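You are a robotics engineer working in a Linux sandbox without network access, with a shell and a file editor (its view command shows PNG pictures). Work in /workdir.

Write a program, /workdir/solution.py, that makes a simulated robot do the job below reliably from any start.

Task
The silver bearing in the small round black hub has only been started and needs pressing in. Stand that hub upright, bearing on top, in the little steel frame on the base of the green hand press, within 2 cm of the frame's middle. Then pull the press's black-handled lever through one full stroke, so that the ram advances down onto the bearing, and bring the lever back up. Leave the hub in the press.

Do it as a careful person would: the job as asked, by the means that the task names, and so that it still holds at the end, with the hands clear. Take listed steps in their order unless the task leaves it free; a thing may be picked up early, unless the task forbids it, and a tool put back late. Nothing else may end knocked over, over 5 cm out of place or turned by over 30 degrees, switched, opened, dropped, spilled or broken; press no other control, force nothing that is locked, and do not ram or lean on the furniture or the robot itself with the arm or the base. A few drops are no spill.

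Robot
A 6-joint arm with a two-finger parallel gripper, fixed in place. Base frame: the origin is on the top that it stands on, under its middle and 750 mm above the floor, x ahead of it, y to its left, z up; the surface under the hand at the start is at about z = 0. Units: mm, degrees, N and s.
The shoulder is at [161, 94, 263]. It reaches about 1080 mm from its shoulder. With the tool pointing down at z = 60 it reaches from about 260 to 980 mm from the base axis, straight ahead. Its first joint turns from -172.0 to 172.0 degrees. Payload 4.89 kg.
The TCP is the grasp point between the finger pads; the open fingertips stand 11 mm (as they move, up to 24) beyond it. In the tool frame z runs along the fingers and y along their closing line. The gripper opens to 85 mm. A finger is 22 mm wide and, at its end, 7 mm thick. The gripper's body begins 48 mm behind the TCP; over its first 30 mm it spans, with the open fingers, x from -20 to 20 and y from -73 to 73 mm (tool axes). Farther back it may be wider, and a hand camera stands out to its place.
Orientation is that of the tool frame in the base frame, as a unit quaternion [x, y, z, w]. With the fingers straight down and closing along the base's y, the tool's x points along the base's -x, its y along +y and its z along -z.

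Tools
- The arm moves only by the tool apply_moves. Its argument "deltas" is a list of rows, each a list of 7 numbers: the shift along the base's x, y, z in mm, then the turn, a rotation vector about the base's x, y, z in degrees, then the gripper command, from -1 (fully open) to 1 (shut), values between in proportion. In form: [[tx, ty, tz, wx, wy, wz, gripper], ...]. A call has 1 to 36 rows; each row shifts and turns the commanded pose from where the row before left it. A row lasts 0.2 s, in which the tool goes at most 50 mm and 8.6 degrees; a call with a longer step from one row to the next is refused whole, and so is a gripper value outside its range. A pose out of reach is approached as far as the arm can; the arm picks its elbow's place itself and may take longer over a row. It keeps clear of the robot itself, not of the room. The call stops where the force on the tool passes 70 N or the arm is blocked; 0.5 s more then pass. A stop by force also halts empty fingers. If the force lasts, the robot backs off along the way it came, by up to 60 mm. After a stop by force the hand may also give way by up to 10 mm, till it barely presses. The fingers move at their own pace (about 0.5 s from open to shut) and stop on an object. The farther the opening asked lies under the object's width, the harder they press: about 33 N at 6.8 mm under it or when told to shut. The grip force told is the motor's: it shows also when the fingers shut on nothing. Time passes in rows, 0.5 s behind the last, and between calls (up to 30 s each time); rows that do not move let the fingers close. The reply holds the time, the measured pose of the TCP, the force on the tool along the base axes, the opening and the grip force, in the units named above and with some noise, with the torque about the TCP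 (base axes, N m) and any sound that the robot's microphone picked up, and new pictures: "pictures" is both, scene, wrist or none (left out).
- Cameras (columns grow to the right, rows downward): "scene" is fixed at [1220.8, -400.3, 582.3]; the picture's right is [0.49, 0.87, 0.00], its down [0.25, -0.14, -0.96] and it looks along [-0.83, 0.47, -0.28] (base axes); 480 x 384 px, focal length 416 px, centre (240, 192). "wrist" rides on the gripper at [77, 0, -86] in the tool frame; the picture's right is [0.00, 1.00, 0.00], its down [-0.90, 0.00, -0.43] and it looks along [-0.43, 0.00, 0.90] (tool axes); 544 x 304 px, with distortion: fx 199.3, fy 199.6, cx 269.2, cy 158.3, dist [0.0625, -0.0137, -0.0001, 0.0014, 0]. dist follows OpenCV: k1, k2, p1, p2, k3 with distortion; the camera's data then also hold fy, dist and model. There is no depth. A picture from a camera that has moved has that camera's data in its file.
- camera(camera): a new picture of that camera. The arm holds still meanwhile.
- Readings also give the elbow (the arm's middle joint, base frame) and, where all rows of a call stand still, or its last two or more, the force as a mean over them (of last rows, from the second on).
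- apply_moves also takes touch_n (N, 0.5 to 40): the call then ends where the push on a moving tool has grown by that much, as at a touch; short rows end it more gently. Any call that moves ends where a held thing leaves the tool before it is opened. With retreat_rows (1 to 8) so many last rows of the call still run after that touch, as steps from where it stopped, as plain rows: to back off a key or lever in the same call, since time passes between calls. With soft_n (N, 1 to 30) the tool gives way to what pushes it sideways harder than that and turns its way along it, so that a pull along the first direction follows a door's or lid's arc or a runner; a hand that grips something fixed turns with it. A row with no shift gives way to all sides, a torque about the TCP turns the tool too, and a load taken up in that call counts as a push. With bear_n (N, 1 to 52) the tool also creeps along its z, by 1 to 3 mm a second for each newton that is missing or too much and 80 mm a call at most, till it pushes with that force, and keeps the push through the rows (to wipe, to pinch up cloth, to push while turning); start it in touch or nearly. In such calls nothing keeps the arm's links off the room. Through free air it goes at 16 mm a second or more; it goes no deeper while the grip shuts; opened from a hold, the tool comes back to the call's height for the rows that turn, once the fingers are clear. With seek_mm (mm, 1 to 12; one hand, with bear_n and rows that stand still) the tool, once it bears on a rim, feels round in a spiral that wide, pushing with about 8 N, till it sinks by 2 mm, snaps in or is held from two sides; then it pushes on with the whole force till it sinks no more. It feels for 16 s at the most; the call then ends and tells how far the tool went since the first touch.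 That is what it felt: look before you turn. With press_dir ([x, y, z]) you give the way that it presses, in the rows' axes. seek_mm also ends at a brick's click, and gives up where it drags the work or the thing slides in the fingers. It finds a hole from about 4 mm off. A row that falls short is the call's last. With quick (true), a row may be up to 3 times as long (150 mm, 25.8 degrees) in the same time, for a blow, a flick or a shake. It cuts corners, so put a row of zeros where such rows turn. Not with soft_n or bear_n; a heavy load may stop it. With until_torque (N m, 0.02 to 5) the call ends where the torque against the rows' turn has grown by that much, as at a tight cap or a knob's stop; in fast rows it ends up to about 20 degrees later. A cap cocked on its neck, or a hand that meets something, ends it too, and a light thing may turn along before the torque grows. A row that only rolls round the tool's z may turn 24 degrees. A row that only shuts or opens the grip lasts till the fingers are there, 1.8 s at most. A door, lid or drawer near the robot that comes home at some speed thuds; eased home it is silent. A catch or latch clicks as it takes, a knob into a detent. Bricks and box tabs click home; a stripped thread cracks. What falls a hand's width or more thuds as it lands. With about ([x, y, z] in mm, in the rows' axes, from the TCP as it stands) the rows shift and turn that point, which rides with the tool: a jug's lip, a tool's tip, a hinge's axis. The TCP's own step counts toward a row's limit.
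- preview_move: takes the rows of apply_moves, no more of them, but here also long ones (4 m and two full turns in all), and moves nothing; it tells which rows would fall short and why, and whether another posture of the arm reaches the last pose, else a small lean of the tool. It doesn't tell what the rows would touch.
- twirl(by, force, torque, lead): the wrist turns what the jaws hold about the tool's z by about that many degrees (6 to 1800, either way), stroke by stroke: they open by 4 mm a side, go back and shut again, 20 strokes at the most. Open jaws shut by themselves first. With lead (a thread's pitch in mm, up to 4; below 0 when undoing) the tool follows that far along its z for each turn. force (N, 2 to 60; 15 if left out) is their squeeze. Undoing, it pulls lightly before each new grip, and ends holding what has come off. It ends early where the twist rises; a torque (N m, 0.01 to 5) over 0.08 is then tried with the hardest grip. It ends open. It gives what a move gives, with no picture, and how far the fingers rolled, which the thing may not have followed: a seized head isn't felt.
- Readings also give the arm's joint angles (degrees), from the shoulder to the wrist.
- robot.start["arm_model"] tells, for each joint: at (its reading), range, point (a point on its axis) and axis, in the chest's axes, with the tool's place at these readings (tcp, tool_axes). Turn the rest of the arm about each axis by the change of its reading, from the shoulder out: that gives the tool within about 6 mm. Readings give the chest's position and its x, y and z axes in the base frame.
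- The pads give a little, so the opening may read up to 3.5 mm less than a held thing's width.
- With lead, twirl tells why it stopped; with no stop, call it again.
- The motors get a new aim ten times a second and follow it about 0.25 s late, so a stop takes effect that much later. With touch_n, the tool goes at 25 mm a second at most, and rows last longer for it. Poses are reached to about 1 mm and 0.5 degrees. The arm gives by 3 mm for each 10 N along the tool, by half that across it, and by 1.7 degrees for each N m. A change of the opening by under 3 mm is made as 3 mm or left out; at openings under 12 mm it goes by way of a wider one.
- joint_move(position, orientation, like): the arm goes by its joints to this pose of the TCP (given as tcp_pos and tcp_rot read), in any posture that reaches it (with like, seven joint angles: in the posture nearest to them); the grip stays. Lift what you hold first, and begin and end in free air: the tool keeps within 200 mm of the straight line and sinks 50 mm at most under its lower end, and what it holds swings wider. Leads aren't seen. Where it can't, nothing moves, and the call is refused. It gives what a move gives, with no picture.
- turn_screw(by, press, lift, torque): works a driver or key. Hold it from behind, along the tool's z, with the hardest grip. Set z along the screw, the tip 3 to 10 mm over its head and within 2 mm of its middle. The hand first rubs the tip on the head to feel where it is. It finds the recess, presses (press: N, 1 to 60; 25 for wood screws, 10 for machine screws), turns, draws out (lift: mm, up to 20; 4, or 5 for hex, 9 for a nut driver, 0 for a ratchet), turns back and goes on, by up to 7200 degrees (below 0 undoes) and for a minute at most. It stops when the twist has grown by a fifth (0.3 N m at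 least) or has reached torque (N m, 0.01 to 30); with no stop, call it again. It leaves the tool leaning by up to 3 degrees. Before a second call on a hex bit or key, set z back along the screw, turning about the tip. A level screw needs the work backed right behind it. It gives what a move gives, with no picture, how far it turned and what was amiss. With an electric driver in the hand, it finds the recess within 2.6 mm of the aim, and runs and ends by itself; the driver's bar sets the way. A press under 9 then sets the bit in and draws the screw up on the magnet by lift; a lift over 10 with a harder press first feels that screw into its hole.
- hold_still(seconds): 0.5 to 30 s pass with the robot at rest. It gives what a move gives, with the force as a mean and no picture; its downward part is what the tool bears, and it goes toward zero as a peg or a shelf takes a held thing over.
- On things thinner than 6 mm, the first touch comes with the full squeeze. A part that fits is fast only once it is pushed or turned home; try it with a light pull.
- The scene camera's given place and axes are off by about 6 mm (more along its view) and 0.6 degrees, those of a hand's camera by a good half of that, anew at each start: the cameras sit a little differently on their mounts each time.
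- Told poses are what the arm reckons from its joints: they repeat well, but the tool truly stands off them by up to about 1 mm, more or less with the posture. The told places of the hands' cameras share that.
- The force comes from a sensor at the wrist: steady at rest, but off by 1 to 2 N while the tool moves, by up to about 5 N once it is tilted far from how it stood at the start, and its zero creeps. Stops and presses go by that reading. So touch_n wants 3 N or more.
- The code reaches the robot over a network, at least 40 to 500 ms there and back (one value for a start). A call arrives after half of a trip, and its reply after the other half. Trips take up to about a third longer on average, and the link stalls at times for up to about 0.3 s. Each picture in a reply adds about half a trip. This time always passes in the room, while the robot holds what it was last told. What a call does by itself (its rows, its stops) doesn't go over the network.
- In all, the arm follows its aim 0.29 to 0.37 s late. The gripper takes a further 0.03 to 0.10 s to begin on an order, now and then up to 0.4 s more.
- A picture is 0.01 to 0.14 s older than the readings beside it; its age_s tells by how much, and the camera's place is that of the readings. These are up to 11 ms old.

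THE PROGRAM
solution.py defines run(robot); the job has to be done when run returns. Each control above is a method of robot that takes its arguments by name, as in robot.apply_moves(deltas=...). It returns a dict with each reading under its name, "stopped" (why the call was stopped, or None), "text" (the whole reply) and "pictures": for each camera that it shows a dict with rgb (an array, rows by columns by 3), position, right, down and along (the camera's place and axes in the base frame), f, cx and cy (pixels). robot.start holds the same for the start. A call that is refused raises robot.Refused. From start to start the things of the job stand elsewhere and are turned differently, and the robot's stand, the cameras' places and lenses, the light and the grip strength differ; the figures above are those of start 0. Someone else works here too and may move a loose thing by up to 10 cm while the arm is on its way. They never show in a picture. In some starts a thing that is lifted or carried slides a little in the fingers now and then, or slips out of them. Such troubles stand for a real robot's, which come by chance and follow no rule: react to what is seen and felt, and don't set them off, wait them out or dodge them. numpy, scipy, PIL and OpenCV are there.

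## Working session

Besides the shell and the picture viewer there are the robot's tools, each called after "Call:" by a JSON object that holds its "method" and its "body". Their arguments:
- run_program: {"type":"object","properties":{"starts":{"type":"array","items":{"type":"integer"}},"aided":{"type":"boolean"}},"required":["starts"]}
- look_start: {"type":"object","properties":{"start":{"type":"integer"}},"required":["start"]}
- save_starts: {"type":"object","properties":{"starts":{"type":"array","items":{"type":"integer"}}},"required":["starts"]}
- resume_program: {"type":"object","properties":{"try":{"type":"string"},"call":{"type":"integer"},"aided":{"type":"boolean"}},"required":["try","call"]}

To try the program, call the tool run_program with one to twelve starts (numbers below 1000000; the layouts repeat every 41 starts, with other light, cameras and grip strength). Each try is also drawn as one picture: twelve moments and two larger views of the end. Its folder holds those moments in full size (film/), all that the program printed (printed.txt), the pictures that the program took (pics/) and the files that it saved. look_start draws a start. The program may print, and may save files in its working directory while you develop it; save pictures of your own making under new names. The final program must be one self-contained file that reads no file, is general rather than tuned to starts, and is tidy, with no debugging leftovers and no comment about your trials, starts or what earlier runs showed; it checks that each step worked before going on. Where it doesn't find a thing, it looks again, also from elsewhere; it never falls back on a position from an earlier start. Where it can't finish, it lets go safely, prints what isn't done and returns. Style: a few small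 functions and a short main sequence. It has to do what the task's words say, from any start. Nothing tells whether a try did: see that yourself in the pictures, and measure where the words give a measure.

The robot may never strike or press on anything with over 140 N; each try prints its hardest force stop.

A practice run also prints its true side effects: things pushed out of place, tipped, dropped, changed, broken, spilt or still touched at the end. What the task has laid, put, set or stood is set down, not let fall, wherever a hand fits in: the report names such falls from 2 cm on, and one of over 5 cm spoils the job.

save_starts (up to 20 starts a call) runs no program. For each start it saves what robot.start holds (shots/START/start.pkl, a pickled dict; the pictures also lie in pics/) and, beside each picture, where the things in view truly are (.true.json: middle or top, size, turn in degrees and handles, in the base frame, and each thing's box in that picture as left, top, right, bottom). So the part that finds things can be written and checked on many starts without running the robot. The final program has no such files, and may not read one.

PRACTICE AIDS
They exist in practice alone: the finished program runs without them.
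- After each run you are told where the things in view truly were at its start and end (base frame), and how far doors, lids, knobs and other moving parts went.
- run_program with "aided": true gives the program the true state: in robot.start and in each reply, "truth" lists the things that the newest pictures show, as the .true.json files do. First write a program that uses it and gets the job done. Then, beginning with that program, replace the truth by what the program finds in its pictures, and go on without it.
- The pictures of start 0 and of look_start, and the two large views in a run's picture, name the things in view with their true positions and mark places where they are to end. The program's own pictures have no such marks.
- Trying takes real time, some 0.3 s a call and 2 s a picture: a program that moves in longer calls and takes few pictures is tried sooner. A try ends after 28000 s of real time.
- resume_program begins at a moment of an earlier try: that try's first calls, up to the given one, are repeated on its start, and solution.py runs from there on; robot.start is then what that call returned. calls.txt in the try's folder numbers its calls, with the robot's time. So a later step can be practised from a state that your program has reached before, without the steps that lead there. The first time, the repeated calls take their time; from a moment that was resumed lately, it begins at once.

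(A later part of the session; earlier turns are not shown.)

Call:
{"method": "run_program", "body": {"starts": [18,3,6,7,9,10,11,13,14,15], "aided": true}}

```text
start 18: the program ran to its end; ended at 179 s after 175 calls; force stops 0; side effects: none; picture: runs/012_start18/film.png
truly, at the start (base frame, mm): red-dot spindle hub middle [373.0, -228.0, 11.0], turned 138.0 degrees; press anvil top [686.0, -49.0, 25.0], turned -45.0 degrees; press lever middle [762.0, -30.0, 326.0], turned to -0.0 degrees (shut 0.0, open 110.0)
truly, at the end (base frame, mm): red-dot spindle hub middle [686.0, -48.0, 36.0], turned 103.0 degrees; press anvil top [686.0, -49.0, 25.0], turned -45.0 degrees; press lever middle [762.0, -30.0, 326.0], turned to -0.0 degrees (shut 0.0, open 110.0); lid middle [724.0, -174.0, 41.0], turned -45.0 degrees; parts tub middle [724.0, -174.0, 21.0], turned -45.0 degrees; white spacer middle [629.0, -202.0, 18.0], turned -45.0 degrees; press ram middle [686.0, -49.0, 165.0], slid to 0.0 (shut 0.0, open 50.0); white spacer middle [618.0, -161.0, 18.0], turned -45.0 degrees; red-dot hub bearing middle [686.0, -48.0, 43.0], slid to 6.6 (shut 0.0, open 7.0); white spacer middle [580.0, -140.0, 18.0], turned -45.0 degrees; white spacer middle [578.0, -109.0, 18.0], turned -45.0 degrees; alcohol pad middle [690.0, -370.0, 7.0], turned -45.0 degrees; white spacer middle [534.0, -99.0, 18.0], turned -45.0 degrees; board brush middle [622.0, -396.0, 17.0], turned -45.0 degrees; white spacer middle [525.0, -71.0, 18.0], turned -45.0 degrees; curing box drawer middle [961.0, -270.0, 34.0], slid to 0.0 (shut 0.0, open 170.0)
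truly, parts that move: press lever turns from 0 (shut) to 110 (open) degrees: -0 at the start, -0 to 99.7 on the way, -0 at the end; press ram slides from 0 (shut) to 50 (open) mm: 0 at the start, 0 to 43.5 on the way, 0 at the end; motor clamp turns from 0 (shut) to 95 (open) degrees: 95 at the start, 95 to 95 on the way, 95 at the end; motor clamp pads slides from 0 (shut) to 4 (open) mm: -0 at the start, -0 to -0 on the way, -0 at the end; curing box drawer slides from 0 (shut) to 170 (open) mm: 0 at the start, 0 to 0 on the way, 0 at the end; curing box start button slides from 0 (shut) to 4 (open) mm: -0 at the start, -0 to -0 on the way, -0 at the end; colour dial turns from 0 (shut) to 200 (open) degrees: 0 at the start, 0 to 0 on the way, 0 at the end; red-dot hub bearing slides from 0 (shut) to 7 (open) mm: 0 at the start, 0 to 6.6 on the way, 6.6 at the end
Looking again, as the fingers did not close on the hub's boss.
Done: the hub stands in the press, its bearing is pressed in and the lever is up.

start 3: the program ran to its end; ended at 167 s after 139 calls; force stops 0; side effects: none; picture: runs/012_start3/film.png
truly, at the start (base frame, mm): red-dot spindle hub middle [310.0, -410.0, 11.0], turned -90.0 degrees; press anvil top [500.0, -370.0, 25.0], turned -90.0 degrees; press lever middle [567.0, -410.0, 326.0], turned to -0.0 degrees (shut 0.0, open 110.0)
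truly, at the end (base frame, mm): red-dot spindle hub middle [501.0, -371.0, 36.0], turned -98.0 degrees; press anvil top [500.0, -370.0, 25.0], turned -90.0 degrees; press lever middle [567.0, -410.0, 326.0], turned to -0.0 degrees (shut 0.0, open 110.0); lid middle [465.0, -500.0, 41.0], turned -90.0 degrees; white spacer middle [378.0, -453.0, 18.0], turned -90.0 degrees; parts tub middle [465.0, -500.0, 21.0], turned -90.0 degrees; white spacer middle [399.0, -416.0, 18.0], turned -90.0 degrees; press ram middle [500.0, -370.0, 165.0], slid to 0.0 (shut 0.0, open 50.0); white spacer middle [387.0, -374.0, 18.0], turned -90.0 degrees; red-dot hub bearing middle [501.0, -371.0, 43.0], slid to 6.6 (shut 0.0, open 7.0); white spacer middle [408.0, -351.0, 18.0], turned -90.0 degrees; white spacer middle [383.0, -313.0, 18.0], turned -90.0 degrees; white spacer middle [397.0, -287.0, 18.0], turned -90.0 degrees; curing box drawer middle [538.0, -720.0, 34.0], slid to 0.0 (shut 0.0, open 170.0); insulating tape middle [720.0, -400.0, 10.0], turned -90.0 degrees; lamp head middle [315.0, -165.0, 28.0], turned -87.0 degrees
truly, parts that move: press lever turns from 0 (shut) to 110 (open) degrees: -0 at the start, -0 to 99.7 on the way, -0 at the end; press ram slides from 0 (shut) to 50 (open) mm: 0 at the start, 0 to 43.5 on the way, 0 at the end; motor clamp pads slides from 0 (shut) to 4 (open) mm: -0 at the start, -0 to -0 on the way, -0 at the end; red-dot hub bearing slides from 0 (shut) to 7 (open) mm: 0 at the start, 0 to 6.6 on the way, 6.6 at the end; curing box drawer slides from 0 (shut) to 170 (open) mm: 0 at the start, 0 to 0 on the way, 0 at the end; curing box start button slides from 0 (shut) to 4 (open) mm: -0 at the start, -0 to -0 on the way, -0 at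 the end; colour dial turns from 0 (shut) to 200 (open) degrees: 0 at the start, 0 to 0 on the way, 0 at the end
Done: the hub stands in the press, its bearing is pressed in and the lever is up.

start 6: the program ran to its end; ended at 185 s after 142 calls; force stops 0; side effects: none; picture: runs/012_start6/film.png
truly, at the start (base frame, mm): red-dot spindle hub middle [436.0, 76.0, 11.0], turned 135.0 degrees; press anvil top [615.0, 92.0, 25.0], turned -45.0 degrees; press lever middle [691.0, 111.0, 326.0], turned to -0.0 degrees (shut 0.0, open 110.0)
truly, at the end (base frame, mm): red-dot spindle hub middle [615.0, 93.0, 36.0], turned 70.0 degrees; press anvil top [615.0, 92.0, 25.0], turned -45.0 degrees; press lever middle [691.0, 111.0, 326.0], turned to -0.0 degrees (shut 0.0, open 110.0); lid middle [689.0, 3.0, 41.0], turned -45.0 degrees; white spacer middle [594.0, -25.0, 18.0], turned -45.0 degrees; parts tub middle [689.0, 3.0, 21.0], turned -45.0 degrees; white spacer middle [583.0, 16.0, 18.0], turned -45.0 degrees; press ram middle [615.0, 92.0, 165.0], slid to 0.0 (shut 0.0, open 50.0); red-dot hub bearing middle [615.0, 93.0, 43.0], slid to 6.6 (shut 0.0, open 7.0); white spacer middle [544.0, 37.0, 18.0], turned -45.0 degrees; white spacer middle [543.0, 68.0, 18.0], turned -45.0 degrees; white spacer middle [499.0, 77.0, 18.0], turned -45.0 degrees; white spacer middle [490.0, 105.0, 18.0], turned -45.0 degrees; curing box drawer middle [890.0, -129.0, 34.0], slid to 0.0 (shut 0.0, open 170.0); insulating tape middle [792.0, 226.0, 10.0], turned -45.0 degrees; lamp head middle [339.0, 106.0, 28.0], turned -42.0 degrees
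truly, parts that move: press lever turns from 0 (shut) to 110 (open) degrees: -0 at the start, -0 to 99.8 on the way, -0 at the end; press ram slides from 0 (shut) to 50 (open) mm: 0 at the start, 0 to 43.5 on the way, 0 at the end; motor clamp pads slides from 0 (shut) to 4 (open) mm: -0 at the start, -0 to -0 on the way, -0 at the end; motor clamp turns from 0 (shut) to 95 (open) degrees: 95 at the start, 95 to 95 on the way, 95 at the end; curing box drawer slides from 0 (shut) to 170 (open) mm: 0 at the start, 0 to 0 on the way, 0 at the end; curing box start button slides from 0 (shut) to 4 (open) mm: -0 at the start, -0 to -0 on the way, -0 at the end; red-dot hub bearing slides from 0 (shut) to 7 (open) mm: 0 at the start, 0 to 6.6 on the way, 6.6 at the end; colour dial turns from 0 (shut) to 200 (open) degrees: 0 at the start, 0 to 0 on the way, 0 at the end
Done: the hub stands in the press, its bearing is pressed in and the lever is up.

start 7: the program ran to its end; ended at 439 s after 453 calls; force stops 0; side effects: hub tipped; spacer tipped; spacer was pushed out of place; red-dot spindle hub was let fall 4 cm into its place; picture: runs/012_start7/film.png
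truly, at the start (base frame, mm): red-dot spindle hub middle [310.0, -258.0, 11.0], turned -174.0 degrees; press anvil top [500.0, -370.0, 25.0], turned -90.0 degrees; press lever middle [567.0, -410.0, 326.0], turned to -0.0 degrees (shut 0.0, open 110.0)
truly, at the end (base frame, mm): red-dot spindle hub middle [410.0, -464.0, 19.0], turned 109.0 degrees; press anvil top [500.0, -370.0, 25.0], turned -90.0 degrees; press lever middle [567.0, -410.0, 326.0], turned to -0.0 degrees (shut 0.0, open 110.0); press ram middle [500.0, -370.0, 165.0], slid to 0.0 (shut 0.0, open 50.0); white spacer middle [383.0, -336.0, 18.0], turned -90.0 degrees; white spacer middle [362.0, -359.0, 18.0], turned -90.0 degrees; white spacer middle [358.0, -298.0, 18.0], turned -90.0 degrees; white spacer middle [355.0, -384.0, 8.0], turned -131.0 degrees; white spacer middle [372.0, -272.0, 18.0], turned -90.0 degrees; white spacer middle [353.0, -438.0, 18.0], turned -90.0 degrees; red-dot hub bearing middle [421.0, -460.0, 11.0], slid to 0.0 (shut 0.0, open 7.0); lid middle [456.0, -498.0, 41.0], turned -94.0 degrees; parts tub middle [456.0, -498.0, 21.0], turned -94.0 degrees; lamp head middle [315.0, -165.0, 28.0], turned -87.0 degrees; colour dial middle [455.0, -140.0, 64.0], turned to 0.0 degrees (shut 0.0, open 200.0); lamp head middle [225.0, -155.0, 28.0], turned -84.0 degrees
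truly, parts that move: press lever turns from 0 (shut) to 110 (open) degrees: -0 at the start, -0 to -0 on the way, -0 at the end; press ram slides from 0 (shut) to 50 (open) mm: 0 at the start, 0 to 0 on the way, 0 at the end; motor clamp pads slides from 0 (shut) to 4 (open) mm: -0 at the start, -0 to -0 on the way, -0 at the end; motor clamp turns from 0 (shut) to 95 (open) degrees: 95 at the start, 95 to 95 on the way, 95 at the end; curing box drawer slides from 0 (shut) to 170 (open) mm: 0 at the start, 0 to 0 on the way, 0 at the end; curing box start button slides from 0 (shut) to 4 (open) mm: -0 at the start, -0 to -0 on the way, -0 at the end; red-dot hub bearing slides from 0 (shut) to 7 (open) mm: 0 at the start, 0 to 0 on the way, 0 at the end; colour dial turns from 0 (shut) to 200 (open) degrees: 0 at the start, 0 to 0 on the way, 0 at the end
Looking again, as the fingers lost their hold.
Looking again, as the fingers lost their hold.
Looking again, as the hub is not where it was.
Looking again, as the hub is not where it was.
Looking again, as the hub is not where it was.
Looking again, as the hub is not where it was.
Looking again, as the hub is not where it was.
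Not done, as the hub could not be stood in the steel frame. Hub in the press: False; bearing pressed in: False.

start 9: the program ran to its end; ended at 358 s after 418 calls; force stops 0; side effects: hub tipped; hub was dropped, not set down; red-dot spindle hub was let fall 5 cm into its place; picture: runs/012_start9/film.png
truly, at the start (base frame, mm): red-dot spindle hub middle [319.0, -330.0, 11.0], turned -90.0 degrees; press anvil top [500.0, -370.0, 25.0], turned -90.0 degrees; press lever middle [567.0, -410.0, 326.0], turned to -0.0 degrees (shut 0.0, open 110.0)
truly, at the end (base frame, mm): red-dot spindle hub middle [418.0, -403.0, 19.0], turned 3.0 degrees; press anvil top [500.0, -370.0, 25.0], turned -90.0 degrees; press lever middle [567.0, -410.0, 326.0], turned to -0.0 degrees (shut 0.0, open 110.0); press ram middle [500.0, -370.0, 165.0], slid to 0.0 (shut 0.0, open 50.0); board brush middle [210.0, -570.0, 17.0], turned -90.0 degrees; white spacer middle [357.0, -438.0, 18.0], turned -90.0 degrees; alcohol pad middle [276.0, -600.0, 7.0], turned -90.0 degrees; white spacer middle [375.0, -400.0, 18.0], turned -93.0 degrees; white spacer middle [366.0, -359.0, 18.0], turned -90.0 degrees; sponge middle [205.0, -695.0, 15.0]; white spacer middle [387.0, -336.0, 18.0], turned -90.0 degrees; white spacer middle [362.0, -298.0, 18.0], turned -90.0 degrees; white spacer middle [376.0, -272.0, 18.0], turned -90.0 degrees
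truly, parts that move: press lever turns from 0 (shut) to 110 (open) degrees: -0 at the start, -0 to -0 on the way, -0 at the end; press ram slides from 0 (shut) to 50 (open) mm: 0 at the start, 0 to 0 on the way, 0 at the end; motor clamp pads slides from 0 (shut) to 4 (open) mm: -0 at the start, -0 to -0 on the way, -0 at the end; curing box drawer slides from 0 (shut) to 170 (open) mm: 0 at the start, 0 to 0 on the way, 0 at the end; curing box start button slides from 0 (shut) to 4 (open) mm: -0 at the start, -0 to -0 on the way, -0 at the end; red-dot hub bearing slides from 0 (shut) to 7 (open) mm: 0 at the start, 0 to 0 on the way, 0 at the end; colour dial turns from 0 (shut) to 200 (open) degrees: 0 at the start, 0 to 0 on the way, 0 at the end
Looking again, as the fingers lost their hold.
Looking again, as no upright hub is in sight.
Looking again, as no upright hub is in sight.
Looking again, as no upright hub is in sight.
Looking again, as no upright hub is in sight.
Looking again, as no upright hub is in sight.
Looking again, as no upright hub is in sight.
Not done, as the hub could not be stood in the steel frame. Hub in the press: False; bearing pressed in: False.

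start 10: the program ran to its end; ended at 194 s after 139 calls; force stops 0; side effects: none; picture: runs/012_start10/film.png
truly, at the start (base frame, mm): red-dot spindle hub middle [311.0, -310.0, 11.0], turned -172.0 degrees; press anvil top [500.0, -370.0, 25.0], turned -90.0 degrees; press lever middle [567.0, -410.0, 326.0], turned to -0.0 degrees (shut 0.0, open 110.0)
truly, at the end (base frame, mm): red-dot spindle hub middle [498.0, -370.0, 36.0], turned -166.0 degrees; press anvil top [500.0, -370.0, 25.0], turned -90.0 degrees; press lever middle [567.0, -410.0, 326.0], turned to -0.0 degrees (shut 0.0, open 110.0); lid middle [486.0, -485.0, 41.0], turned -90.0 degrees; white spacer middle [399.0, -438.0, 18.0], turned -90.0 degrees; parts tub middle [486.0, -485.0, 21.0], turned -90.0 degrees; white spacer middle [420.0, -401.0, 18.0], turned -90.0 degrees; press ram middle [500.0, -370.0, 165.0], slid to 0.0 (shut 0.0, open 50.0); red-dot hub bearing middle [498.0, -370.0, 43.0], slid to 6.6 (shut 0.0, open 7.0); white spacer middle [408.0, -359.0, 18.0], turned -90.0 degrees; white spacer middle [429.0, -336.0, 18.0], turned -90.0 degrees; white spacer middle [404.0, -298.0, 18.0], turned -90.0 degrees; board brush middle [210.0, -570.0, 17.0], turned -90.0 degrees; white spacer middle [418.0, -272.0, 18.0], turned -90.0 degrees; curing box drawer middle [538.0, -720.0, 34.0], slid to 0.0 (shut 0.0, open 170.0); insulating tape middle [720.0, -400.0, 10.0], turned -90.0 degrees
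truly, parts that move: press lever turns from 0 (shut) to 110 (open) degrees: -0 at the start, -0 to 99.7 on the way, -0 at the end; press ram slides from 0 (shut) to 50 (open) mm: 0 at the start, 0 to 43.5 on the way, 0 at the end; motor clamp pads slides from 0 (shut) to 4 (open) mm: -0 at the start, -0 to -0 on the way, -0 at the end; motor clamp turns from 0 (shut) to 95 (open) degrees: 95 at the start, 95 to 95 on the way, 95 at the end; curing box drawer slides from 0 (shut) to 170 (open) mm: 0 at the start, 0 to 0 on the way, 0 at the end; red-dot hub bearing slides from 0 (shut) to 7 (open) mm: 0 at the start, 0 to 6.6 on the way, 6.6 at the end; curing box start button slides from 0 (shut) to 4 (open) mm: -0 at the start, -0 to -0 on the way, -0 at the end; colour dial turns from 0 (shut) to 200 (open) degrees: 0 at the start, 0 to 0 on the way, 0 at the end
Done: the hub stands in the press, its bearing is pressed in and the lever is up.

start 11: the program ran to its end; ended at 304 s after 260 calls; force stops 0; side effects: none; picture: runs/012_start11/film.png
truly, at the start (base frame, mm): red-dot spindle hub middle [545.0, 128.0, 11.0], turned 142.0 degrees; press anvil top [615.0, 92.0, 25.0], turned -45.0 degrees; press lever middle [691.0, 111.0, 326.0], turned to -0.0 degrees (shut 0.0, open 110.0); press ram middle [615.0, 92.0, 165.0], slid to 0.0 (shut 0.0, open 50.0)
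truly, at the end (base frame, mm): red-dot spindle hub middle [615.0, 91.0, 36.0], turned 103.0 degrees; press anvil top [615.0, 92.0, 25.0], turned -45.0 degrees; press lever middle [691.0, 111.0, 326.0], turned to -0.0 degrees (shut 0.0, open 110.0); lid middle [686.0, 0.0, 41.0], turned -45.0 degrees; white spacer middle [591.0, -28.0, 18.0], turned -45.0 degrees; parts tub middle [686.0, 0.0, 21.0], turned -45.0 degrees; white spacer middle [580.0, 13.0, 18.0], turned -45.0 degrees; press ram middle [615.0, 92.0, 165.0], slid to 0.0 (shut 0.0, open 50.0); red-dot hub bearing middle [615.0, 91.0, 43.0], slid to 6.6 (shut 0.0, open 7.0); white spacer middle [542.0, 34.0, 18.0], turned -45.0 degrees; white spacer middle [540.0, 65.0, 18.0], turned -45.0 degrees; white spacer middle [496.0, 74.0, 18.0], turned -45.0 degrees; white spacer middle [487.0, 103.0, 18.0], turned -45.0 degrees; curing box drawer middle [890.0, -129.0, 34.0], slid to 0.0 (shut 0.0, open 170.0); insulating tape middle [792.0, 226.0, 10.0], turned -45.0 degrees; lamp head middle [339.0, 106.0, 28.0], turned -42.0 degrees
truly, parts that move: press lever turns from 0 (shut) to 110 (open) degrees: -0 at the start, -0 to 99.7 on the way, -0 at the end; press ram slides from 0 (shut) to 50 (open) mm: 0 at the start, 0 to 43.5 on the way, 0 at the end; motor clamp pads slides from 0 (shut) to 4 (open) mm: -0 at the start, -0 to -0 on the way, -0 at the end; motor clamp turns from 0 (shut) to 95 (open) degrees: 95 at the start, 95 to 95 on the way, 95 at the end; curing box drawer slides from 0 (shut) to 170 (open) mm: 0 at the start, 0 to 0 on the way, 0 at the end; red-dot hub bearing slides from 0 (shut) to 7 (open) mm: 0 at the start, 0 to 6.6 on the way, 6.6 at the end; colour dial turns from 0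 (shut) to 200 (open) degrees: 0 at the start, 0 to 0 on the way, 0 at the end; motor pinion turns from 0 (shut) to 360 (open) degrees: -0 at the start, -0 to -0 on the way, -0 at the end
Looking again, as the hub is not where it was.
Looking again, as the hub is not where it was.
Done: the hub stands in the press, its bearing is pressed in and the lever is up.

start 13: the program ran to its end; ended at 208 s after 199 calls; force stops 0; side effects: none; picture: runs/012_start13/film.png
truly, at the start (base frame, mm): red-dot spindle hub middle [317.0, -358.0, 11.0], turned 7.0 degrees; press anvil top [500.0, -370.0, 25.0], turned -90.0 degrees; press lever middle [567.0, -410.0, 326.0], turned to -0.0 degrees (shut 0.0, open 110.0)
truly, at the end (base frame, mm): red-dot spindle hub middle [498.0, -369.0, 36.0], turned -55.0 degrees; press anvil top [500.0, -370.0, 25.0], turned -90.0 degrees; press lever middle [567.0, -410.0, 326.0], turned to -0.0 degrees (shut 0.0, open 110.0); lid middle [437.0, -485.0, 41.0], turned -90.0 degrees; parts tub middle [437.0, -485.0, 21.0], turned -90.0 degrees; white spacer middle [350.0, -438.0, 18.0], turned -90.0 degrees; press ram middle [500.0, -370.0, 165.0], slid to 0.0 (shut 0.0, open 50.0); white spacer middle [371.0, -401.0, 18.0], turned -90.0 degrees; red-dot hub bearing middle [498.0, -369.0, 43.0], slid to 6.6 (shut 0.0, open 7.0); white spacer middle [359.0, -359.0, 18.0], turned -90.0 degrees; white spacer middle [380.0, -336.0, 18.0], turned -90.0 degrees; alcohol pad middle [276.0, -600.0, 7.0], turned -90.0 degrees; white spacer middle [355.0, -298.0, 18.0], turned -90.0 degrees; board brush middle [210.0, -570.0, 17.0], turned -90.0 degrees; white spacer middle [369.0, -272.0, 18.0], turned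 -90.0 degrees; curing box drawer middle [538.0, -720.0, 34.0], slid to 0.0 (shut 0.0, open 170.0)
truly, parts that move: press lever turns from 0 (shut) to 110 (open) degrees: -0 at the start, -0 to 99.7 on the way, -0 at the end; press ram slides from 0 (shut) to 50 (open) mm: 0 at the start, 0 to 43.5 on the way, 0 at the end; motor clamp pads slides from 0 (shut) to 4 (open) mm: -0 at the start, -0 to -0 on the way, -0 at the end; red-dot hub bearing slides from 0 (shut) to 7 (open) mm: 0 at the start, 0 to 6.6 on the way, 6.6 at the end; curing box drawer slides from 0 (shut) to 170 (open) mm: 0 at the start, 0 to 0 on the way, 0 at the end; curing box start button slides from 0 (shut) to 4 (open) mm: -0 at the start, -0 to -0 on the way, -0 at the end; colour dial turns from 0 (shut) to 200 (open) degrees: 0 at the start, 0 to 0 on the way, 0 at the end
Looking again, as the hub is not where it was.
Done: the hub stands in the press, its bearing is pressed in and the lever is up.

start 14: the program ran to its end; ended at 155 s after 140 calls; force stops 0; side effects: none; picture: runs/012_start14/film.png
truly, at the start (base frame, mm): red-dot spindle hub middle [470.0, -26.0, 11.0], turned 53.0 degrees; press anvil top [615.0, 92.0, 25.0], turned -45.0 degrees; press lever middle [691.0, 112.0, 326.0], turned to -0.0 degrees (shut 0.0, open 110.0); press ram middle [615.0, 92.0, 165.0], slid to 0.0 (shut 0.0, open 50.0)
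truly, at the end (base frame, mm): red-dot spindle hub middle [615.0, 92.0, 36.0], turned -37.0 degrees; press anvil top [615.0, 92.0, 25.0], turned -45.0 degrees; press lever middle [691.0, 112.0, 326.0], turned to -0.0 degrees (shut 0.0, open 110.0); lid middle [656.0, -29.0, 41.0], turned -45.0 degrees; parts tub middle [656.0, -29.0, 21.0], turned -45.0 degrees; white spacer middle [561.0, -58.0, 18.0], turned -45.0 degrees; press ram middle [615.0, 92.0, 165.0], slid to 0.0 (shut 0.0, open 50.0); white spacer middle [550.0, -17.0, 18.0], turned -45.0 degrees; red-dot hub bearing middle [615.0, 92.0, 43.0], slid to 6.6 (shut 0.0, open 7.0); white spacer middle [512.0, 4.0, 18.0], turned -45.0 degrees; white spacer middle [511.0, 36.0, 18.0], turned -45.0 degrees; white spacer middle [466.0, 45.0, 18.0], turned -45.0 degrees; board brush middle [552.0, -254.0, 17.0], turned -45.0 degrees; white spacer middle [457.0, 73.0, 18.0], turned -45.0 degrees; curing box drawer middle [890.0, -128.0, 34.0], slid to 0.0 (shut 0.0, open 170.0); insulating tape middle [792.0, 227.0, 10.0], turned -45.0 degrees
truly, parts that move: press lever turns from 0 (shut) to 110 (open) degrees: -0 at the start, -0 to 99.8 on the way, -0 at the end; press ram slides from 0 (shut) to 50 (open) mm: 0 at the start, 0 to 43.5 on the way, 0 at the end; motor clamp pads slides from 0 (shut) to 4 (open) mm: -0 at the start, -0 to -0 on the way, -0 at the end; motor clamp turns from 0 (shut) to 95 (open) degrees: 95 at the start, 95 to 95 on the way, 95 at the end; red-dot hub bearing slides from 0 (shut) to 7 (open) mm: 0 at the start, 0 to 6.6 on the way, 6.6 at the end; curing box drawer slides from 0 (shut) to 170 (open) mm: 0 at the start, 0 to 0 on the way, 0 at the end; colour dial turns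 from 0 (shut) to 200 (open) degrees: 0 at the start, 0 to 0 on the way, 0 at the end
Done: the hub stands in the press, its bearing is pressed in and the lever is up.

start 15: the program ran to its end; ended at 206 s after 139 calls; force stops 0; side effects: none; picture: runs/012_start15/film.png
truly, at the start (base frame, mm): red-dot spindle hub middle [350.0, -533.0, 11.0], turned 178.0 degrees; press anvil top [500.0, -370.0, 25.0], turned -90.0 degrees; press lever middle [567.0, -410.0, 326.0], turned to -0.0 degrees (shut 0.0, open 110.0); press ram middle [500.0, -370.0, 165.0], slid to 0.0 (shut 0.0, open 50.0)
truly, at the end (base frame, mm): red-dot spindle hub middle [500.0, -370.0, 36.0], turned 133.0 degrees; press anvil top [500.0, -370.0, 25.0], turned -90.0 degrees; press lever middle [567.0, -410.0, 326.0], turned to -0.0 degrees (shut 0.0, open 110.0); lid middle [465.0, -505.0, 41.0], turned -90.0 degrees; white spacer middle [378.0, -458.0, 18.0], turned -90.0 degrees; parts tub middle [465.0, -505.0, 21.0], turned -90.0 degrees; white spacer middle [399.0, -421.0, 18.0], turned -90.0 degrees; press ram middle [500.0, -370.0, 165.0], slid to 0.0 (shut 0.0, open 50.0); white spacer middle [387.0, -379.0, 18.0], turned -90.0 degrees; red-dot hub bearing middle [500.0, -370.0, 43.0], slid to 6.6 (shut 0.0, open 7.0); white spacer middle [408.0, -356.0, 18.0], turned -90.0 degrees; white spacer middle [383.0, -318.0, 18.0], turned -90.0 degrees; alcohol pad middle [276.0, -600.0, 7.0], turned -90.0 degrees; white spacer middle [397.0, -292.0, 18.0], turned -90.0 degrees; board brush middle [210.0, -570.0, 17.0], turned -90.0 degrees; curing box drawer middle [538.0, -720.0, 34.0], slid to 0.0 (shut 0.0, open 170.0)
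truly, parts that move: press lever turns from 0 (shut) to 110 (open) degrees: -0 at the start, -0 to 99.7 on the way, -0 at the end; press ram slides from 0 (shut) to 50 (open) mm: 0 at the start, 0 to 43.5 on the way, 0 at the end; motor clamp pads slides from 0 (shut) to 4 (open) mm: -0 at the start, -0 to -0 on the way, -0 at the end; red-dot hub bearing slides from 0 (shut) to 7 (open) mm: 0 at the start, 0 to 6.6 on the way, 6.6 at the end; curing box drawer slides from 0 (shut) to 170 (open) mm: 0 at the start, 0 to 0 on the way, 0 at the end; curing box start button slides from 0 (shut) to 4 (open) mm: -0 at the start, -0 to -0 on the way, -0 at the end; colour dial turns from 0 (shut) to 200 (open) degrees: 0 at the start, 0 to 0 on the way, 0 at the end
Done: the hub stands in the press, its bearing is pressed in and the lever is up.
```

```bash
cd /workdir && wc -l main.py wrap.py && sed -n 1,260p main.py
```

```text
  823 main.py
   55 wrap.py
  878 total
"""Stand the hub in the hand press and press its bearing home with one stroke of the lever.

Places are in the press's frame (mm): the origin lies on the bench under the middle of the steel
frame, u runs toward the column, v to the left and z up. A pose is [u, v, z, heading, lean]: the
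TCP, with the fingers leaning from straight down toward the heading and the hand camera on top.
A box is its three ranges.
"""
import cv2
import numpy as np
from scipy import ndimage, optimize
from scipy.spatial.transform import Rotation as Rot

# The press.
BASE = ((-62, 128), (-50, 50), (0, 25))
COLUMN = ((55, 115), (-25, 25), (25, 200))
HEAD = ((-22, 55), (-27, 27), (135, 200))
RAM = ((-9, 9), (-9, 9), (90, 240))
LEVER = [((12, 60), (-56, -27), (150, 260)), ((45, 100), (-52, -28), (260, 410))]
SEAT, RIM_Z = np.array([0.0, 0.0, 25.0]), 30.0
PIVOT, HANDLE_RADIUS, LEVER_REST = np.array([28.0, -40.0, 168.0]), 220.0, -14.0
RAM_MEETS, BEARING_HOME, LEVER_RANGE = 80.0, 97.0, 110.0

# The hub's flange, boss and bearing (radius, bottom, top), and how it is held. Only a hand that
# leans by LEAN fits under the press's head.
STARTED = ((19.8, 0, 6), (14.8, 6, 22), (11, 22, 28.6))
PRESSED = (*STARTED[:2], (11, 22, 22))
BORE, BOSS_WIDTH = 4.0, 30.0
OPEN, AJAR, SHUT = 85.0, 42.0, 0.0
LEAN, TIP_OVER_FOOT = 58.0, 9.5
SEEN, PRIOR = 0.5, 0.013

# The hand behind its fingers (tool axes), and the arm.
HAND = [((60, 99), (-16, 16), (-118, -77)), ((35, 70), (-8, 8), (-130, -105)),
        ((-57, -35), (-17, 17), (-125, -79))]
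SHOULDER = np.array([60.0, 0.0, 263.0])
WRIST_ASIDE, WRIST_LINK, WRIST_BEHIND = 134.0, 100.0, 242.0

# The part of the bench that is mapped.
CELL = 2
MAP_U, MAP_V = np.arange(-480, 160, CELL), np.arange(-360, 300, CELL)
MAP_Z, UNSEEN_HEIGHT = np.arange(0, 150, 3), 60
UP = np.array([0.0, 0.0, 1.0, 0.0, 0.0])


class Setback(Exception):
    """A step did not work."""


# ---------------------------------------------------------------- geometry

def turn(angle):
    return Rot.from_euler("z", angle, degrees=True).as_matrix()


def attitude(pose):
    heading, lean = np.asarray(pose)[..., 3], np.asarray(pose)[..., 4]
    return Rot.from_euler("ZYZ", np.stack([heading, 180 - lean, 0 * lean + 180], -1), degrees=True)


def lattice(*axes):
    return np.stack(np.meshgrid(*axes, indexing="ij"), -1).astype(float)


def level(us, vs, z):
    return lattice(us, vs, [z])[:, :, 0]


def fill(boxes, step):
    """Points throughout the boxes, at most a step apart."""
    return np.concatenate([
        lattice(*[np.linspace(a, b, int(np.ceil((b - a) / step)) + 1) for a, b in box]).reshape(-1, 3)
        for box in boxes])


def shifted(pose, by):
    return pose + np.pad(by, (0, 5 - len(by)))


def subdivide(poses, step):
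    """The way on from the first pose through the others, in pieces short enough for a row."""
    way = []
    for a, b in zip(poses, poses[1:]):
        d = np.subtract(b, a)
        count = max(np.linalg.norm(d[:3]) / step, np.linalg.norm(d[3:]) / min(8.0, step / 3), 1)
        way.extend(np.linspace(a, b, int(np.ceil(count)) + 1)[1:])
    return way


def finger_boxes(width):
    y, tip = width / 2, 24 - 13 * (width / OPEN) ** 3
    left = [((-11, 11), (y, y + 7), (tip - 6, tip)), ((-11, 11), (y, y + 14), (tip - 34, tip - 6)),
            ((-19, 19), (y, y + 29), (-45, tip - 34)), ((-20, 20), (0, max(66, y + 30)), (-90, -45))]
    return left + [(xs, (-b, -a), zs) for xs, (a, b), zs in left]


def grasps(feet, headings, leans):
    """Poses that hold a hub standing at any of the feet, with the pads' lowest part on its axis."""
    angles = lattice(headings, leans).reshape(-1, 2)
    heading, lean = np.radians(angles.T)
    back = 23 * np.sin(lean) - 11 * np.clip(angles[:, 1] / 45, -1, 1) * np.cos(lean)
    rise = TIP_OVER_FOOT + 11 * np.abs(np.sin(lean)) + 23 * np.cos(lean)
    poses = np.column_stack([-back * np.cos(heading), -back * np.sin(heading), rise, angles])
    return (np.pad(np.reshape(feet, (-1, 1, 3)), ((0, 0), (0, 0), (0, 2))) + poses).reshape(-1, 5)


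def viewpoint(camera, heading, lean):
    """The pose that brings the hand camera to a place."""
    pose = np.array([*camera, heading, lean], float)
    return shifted(pose, -attitude(pose).apply([77, 0, -86]))


def on_handle(angles, slant):
    """The poses that hold the lever's handle, pulled forward by each angle."""
    slope = np.radians(np.add(angles, LEVER_REST))
    places = PIVOT + HANDLE_RADIUS * np.column_stack([-np.sin(slope), 0 * slope, np.cos(slope)])
    return np.column_stack([places, 0 * slope, np.subtract(angles, slant)])


# ---------------------------------------------------------------- the arm

class Arm:
    """Moves, feels and looks in the press's frame, as far as that is known."""

    def __init__(self, robot):
        self.robot, self.reply = robot, robot.start
        self.origin, self.yaw, self.mount_error = np.zeros(3), 0.0, np.zeros(6)
        self.width, self.trail, self.failed = OPEN, [], []
        joints = self.reply["joint angles"]
        self.pose = np.array([0, 0, 0, 180 + joints[0] - joints[-1], 0])
        self.aim_where_it_is()

    def shift_frame(self, origin, yaw):
        self.pose = np.array([*(self.pose[:3] - origin) @ turn(yaw), self.pose[3] - yaw, self.pose[4]])
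        self.origin, self.yaw = self.origin + turn(self.yaw) @ origin, self.yaw + yaw

    def local(self, point):
        return (point - self.origin) @ turn(self.yaw)

    def measured(self):
        axes = turn(-self.yaw) @ Rot.from_quat(self.reply["tcp_rot"]).as_matrix()
        heading, lean = np.degrees(np.arctan2([axes[0, 1], axes[2, 0]], [-axes[1, 1], -axes[2, 2]]))
        heading += 360 * round((self.pose[3] - heading) / 360)
        return np.array([*self.local(self.reply["tcp_pos"]), heading, lean])

    def force(self):
        return np.array(self.reply["ft_force"]) @ turn(self.yaw)

    def holds(self):
        return self.width == SHUT and self.reply["gripper_width"] > 15

    def aim_where_it_is(self):
        self.pose = self.measured()
        self.aim = np.array(self.reply["tcp_pos"]), Rot.from_quat(self.reply["tcp_rot"])

    def rows(self, poses):
        """The rows that lead from the present aim through the poses, and the aim after them."""
        (place, rotation), rows = self.aim, []
        for pose in poses:
            shift = (self.origin + turn(self.yaw) @ pose[:3] - place).round(1)
            twist = (attitude(pose + [0, 0, 0, self.yaw, 0]) * rotation.inv()).as_rotvec(degrees=True).round(1)
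            place, rotation = place + shift, Rot.from_rotvec(twist, degrees=True) * rotation
            rows.append([float(x) for x in (*shift, *twist, 1 - 2 * self.width / OPEN)])
        return rows, (place, rotation)

    def reaches(self, *poses):
        way = subdivide([self.pose, *poses], 45)
        rows, _ = self.rows(way[::-(len(way) // 36 + 1)][::-1])
        return "fall short" not in self.robot.preview_move(deltas=rows)["text"]

    def feel(self, *poses, step=45.0, **guard):
        """Goes through the poses; tells whether something stopped the hand on the way."""
        way, held = subdivide([self.pose, *poses], step), self.holds()
        for first in range(0, len(way), 36):
            part = way[first:first + 36]
            line = np.array([self.pose, *subdivide([self.pose, *part], 0.5)])
            (rows, self.aim), self.pose = self.rows(part), part[-1]
            self.reply = self.robot.apply_moves(deltas=rows, **guard)
            text, astray = self.reply["text"], np.abs(self.measured() - self.pose).max()
            if self.reply["stopped"] or "measured one" in text or astray > 3 + 0.4 * np.linalg.norm(self.force()):
                reached = np.linalg.norm(line - self.measured(), axis=1).argmin()
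                self.trail.extend(line[:reached:20])
                self.pose, self.aim = line[reached], self.rows([line[reached]])[1]
                if "row's line" not in text:
                    self.aim_where_it_is()
                if held and ("left the tool" in text or not self.holds()):
                    raise Setback("the fingers lost their hold")
                return True
            self.trail.extend(part)
        return False

    def move(self, *poses, **how):
        if self.feel(*poses, **how):
            self.failed.append(poses[-1])
            raise Setback("the hand did not get through")

    def grip(self, width):
        self.width, self.trail = width, [self.pose]
        rows, self.aim = self.rows([self.pose])
        self.reply = self.robot.apply_moves(deltas=rows)

    def picture(self):
        """What the hand camera sees besides the fingers."""
        axes, width = Rot.from_quat(self.reply["tcp_rot"]), self.reply["gripper_width"]
        fingers = [axes.apply(fill([box], 10)) + self.reply["tcp_pos"] for box in finger_boxes(width)]
        return without(self.robot.camera(camera="wrist")["pictures"]["wrist"], fingers, 1 if self.holds() else 4)

    def view(self, picture):
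        """A picture, with its camera's place and axes in the press's frame."""
        axes = {k: picture[k] @ turn(self.yaw) for k in ("right", "down", "along")}
        return remounted(dict(picture, position=self.local(picture["position"]), **axes), self.mount_error)

    def pictures_from(self, poses):
        pictures = []
        for pose in filter(self.reaches, poses):
            self.move(pose, pose)
            pictures.append(self.picture())
        return pictures

    def wrist(self, poses):
        """For each pose: points along the wrist's links, and whether the joints reach it."""
        x, _, z = np.moveaxis(attitude(poses).as_matrix(), 2, 0)
        shoulder, centre = self.local(SHOULDER), poses[:, :3] - WRIST_BEHIND * z
        u, v, _ = (centre - shoulder).T
        radius = np.maximum(np.hypot(u, v), WRIST_ASIDE)
        swing = np.arctan2(v, u) - np.arcsin(WRIST_ASIDE / radius)
        side = np.column_stack([-np.sin(swing), np.cos(swing), 0 * swing])
        link = np.cross(z, side)
        bend = np.linalg.norm(link, axis=1)
        link /= bend[:, None]
        knee = centre - WRIST_LINK * link
        stretch = np.linalg.norm(knee - WRIST_ASIDE * side - shoulder, axis=1)
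        roll = np.degrees(np.arctan2(np.sum(z * np.cross(x, link), 1), -np.sum(x * link, 1)))
        reached = ((radius > 215) & (stretch > 165) & (stretch < 800) & (bend > 0.35) & (np.abs(roll) < 168)
                   & (np.abs(np.degrees(swing) + 180 - poses[:, 3] - roll) < 90)
                   & (np.abs(np.degrees(swing) + self.yaw) < 107))
        links = [(centre + 60 * z, centre - 20 * z), (centre, knee - 20 * link), (knee, knee - 150 * side)]
        return np.concatenate([np.linspace(a, b, 6, axis=1) for a, b in links], 1), reached


# ---------------------------------------------------------------- pictures

def project(view, points):
    d = np.float32(points) - np.float32(view["position"])
    depth = np.maximum(d @ np.float32(view["along"]), 1.0)
    x, y = (np.clip(d @ np.float32(view[k]) / depth, -1.6, 1.6) for k in ("right", "down"))
    k1, k2, p1, p2, k3 = map(float, view.get("dist", np.zeros(5)))
    r = np.minimum(x * x + y * y, 3.0)
    gain = 1 + r * (k1 + r * (k2 + r * k3)) + 2 * p1 * y + 2 * p2 * x
    return np.float32(np.stack([view["cx"] + view["f"] * (x * gain + p2 * r),
                                view["cy"] + view.get("fy", view["f"]) * (y * gain + p1 * r)], -1))


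def sample(view, layer, points):
    """A layer of the view at a grid of points; NaN where they are out of sight."""
    return cv2.remap(layer, project(view, points), None, cv2.INTER_LINEAR, borderValue=np.nan)


def remounted(view, error):
    """The view, with its camera shifted (mm) and turned (degrees) along its own axes."""
    axes = np.array([view["right"], view["down"], view["along"]])
```

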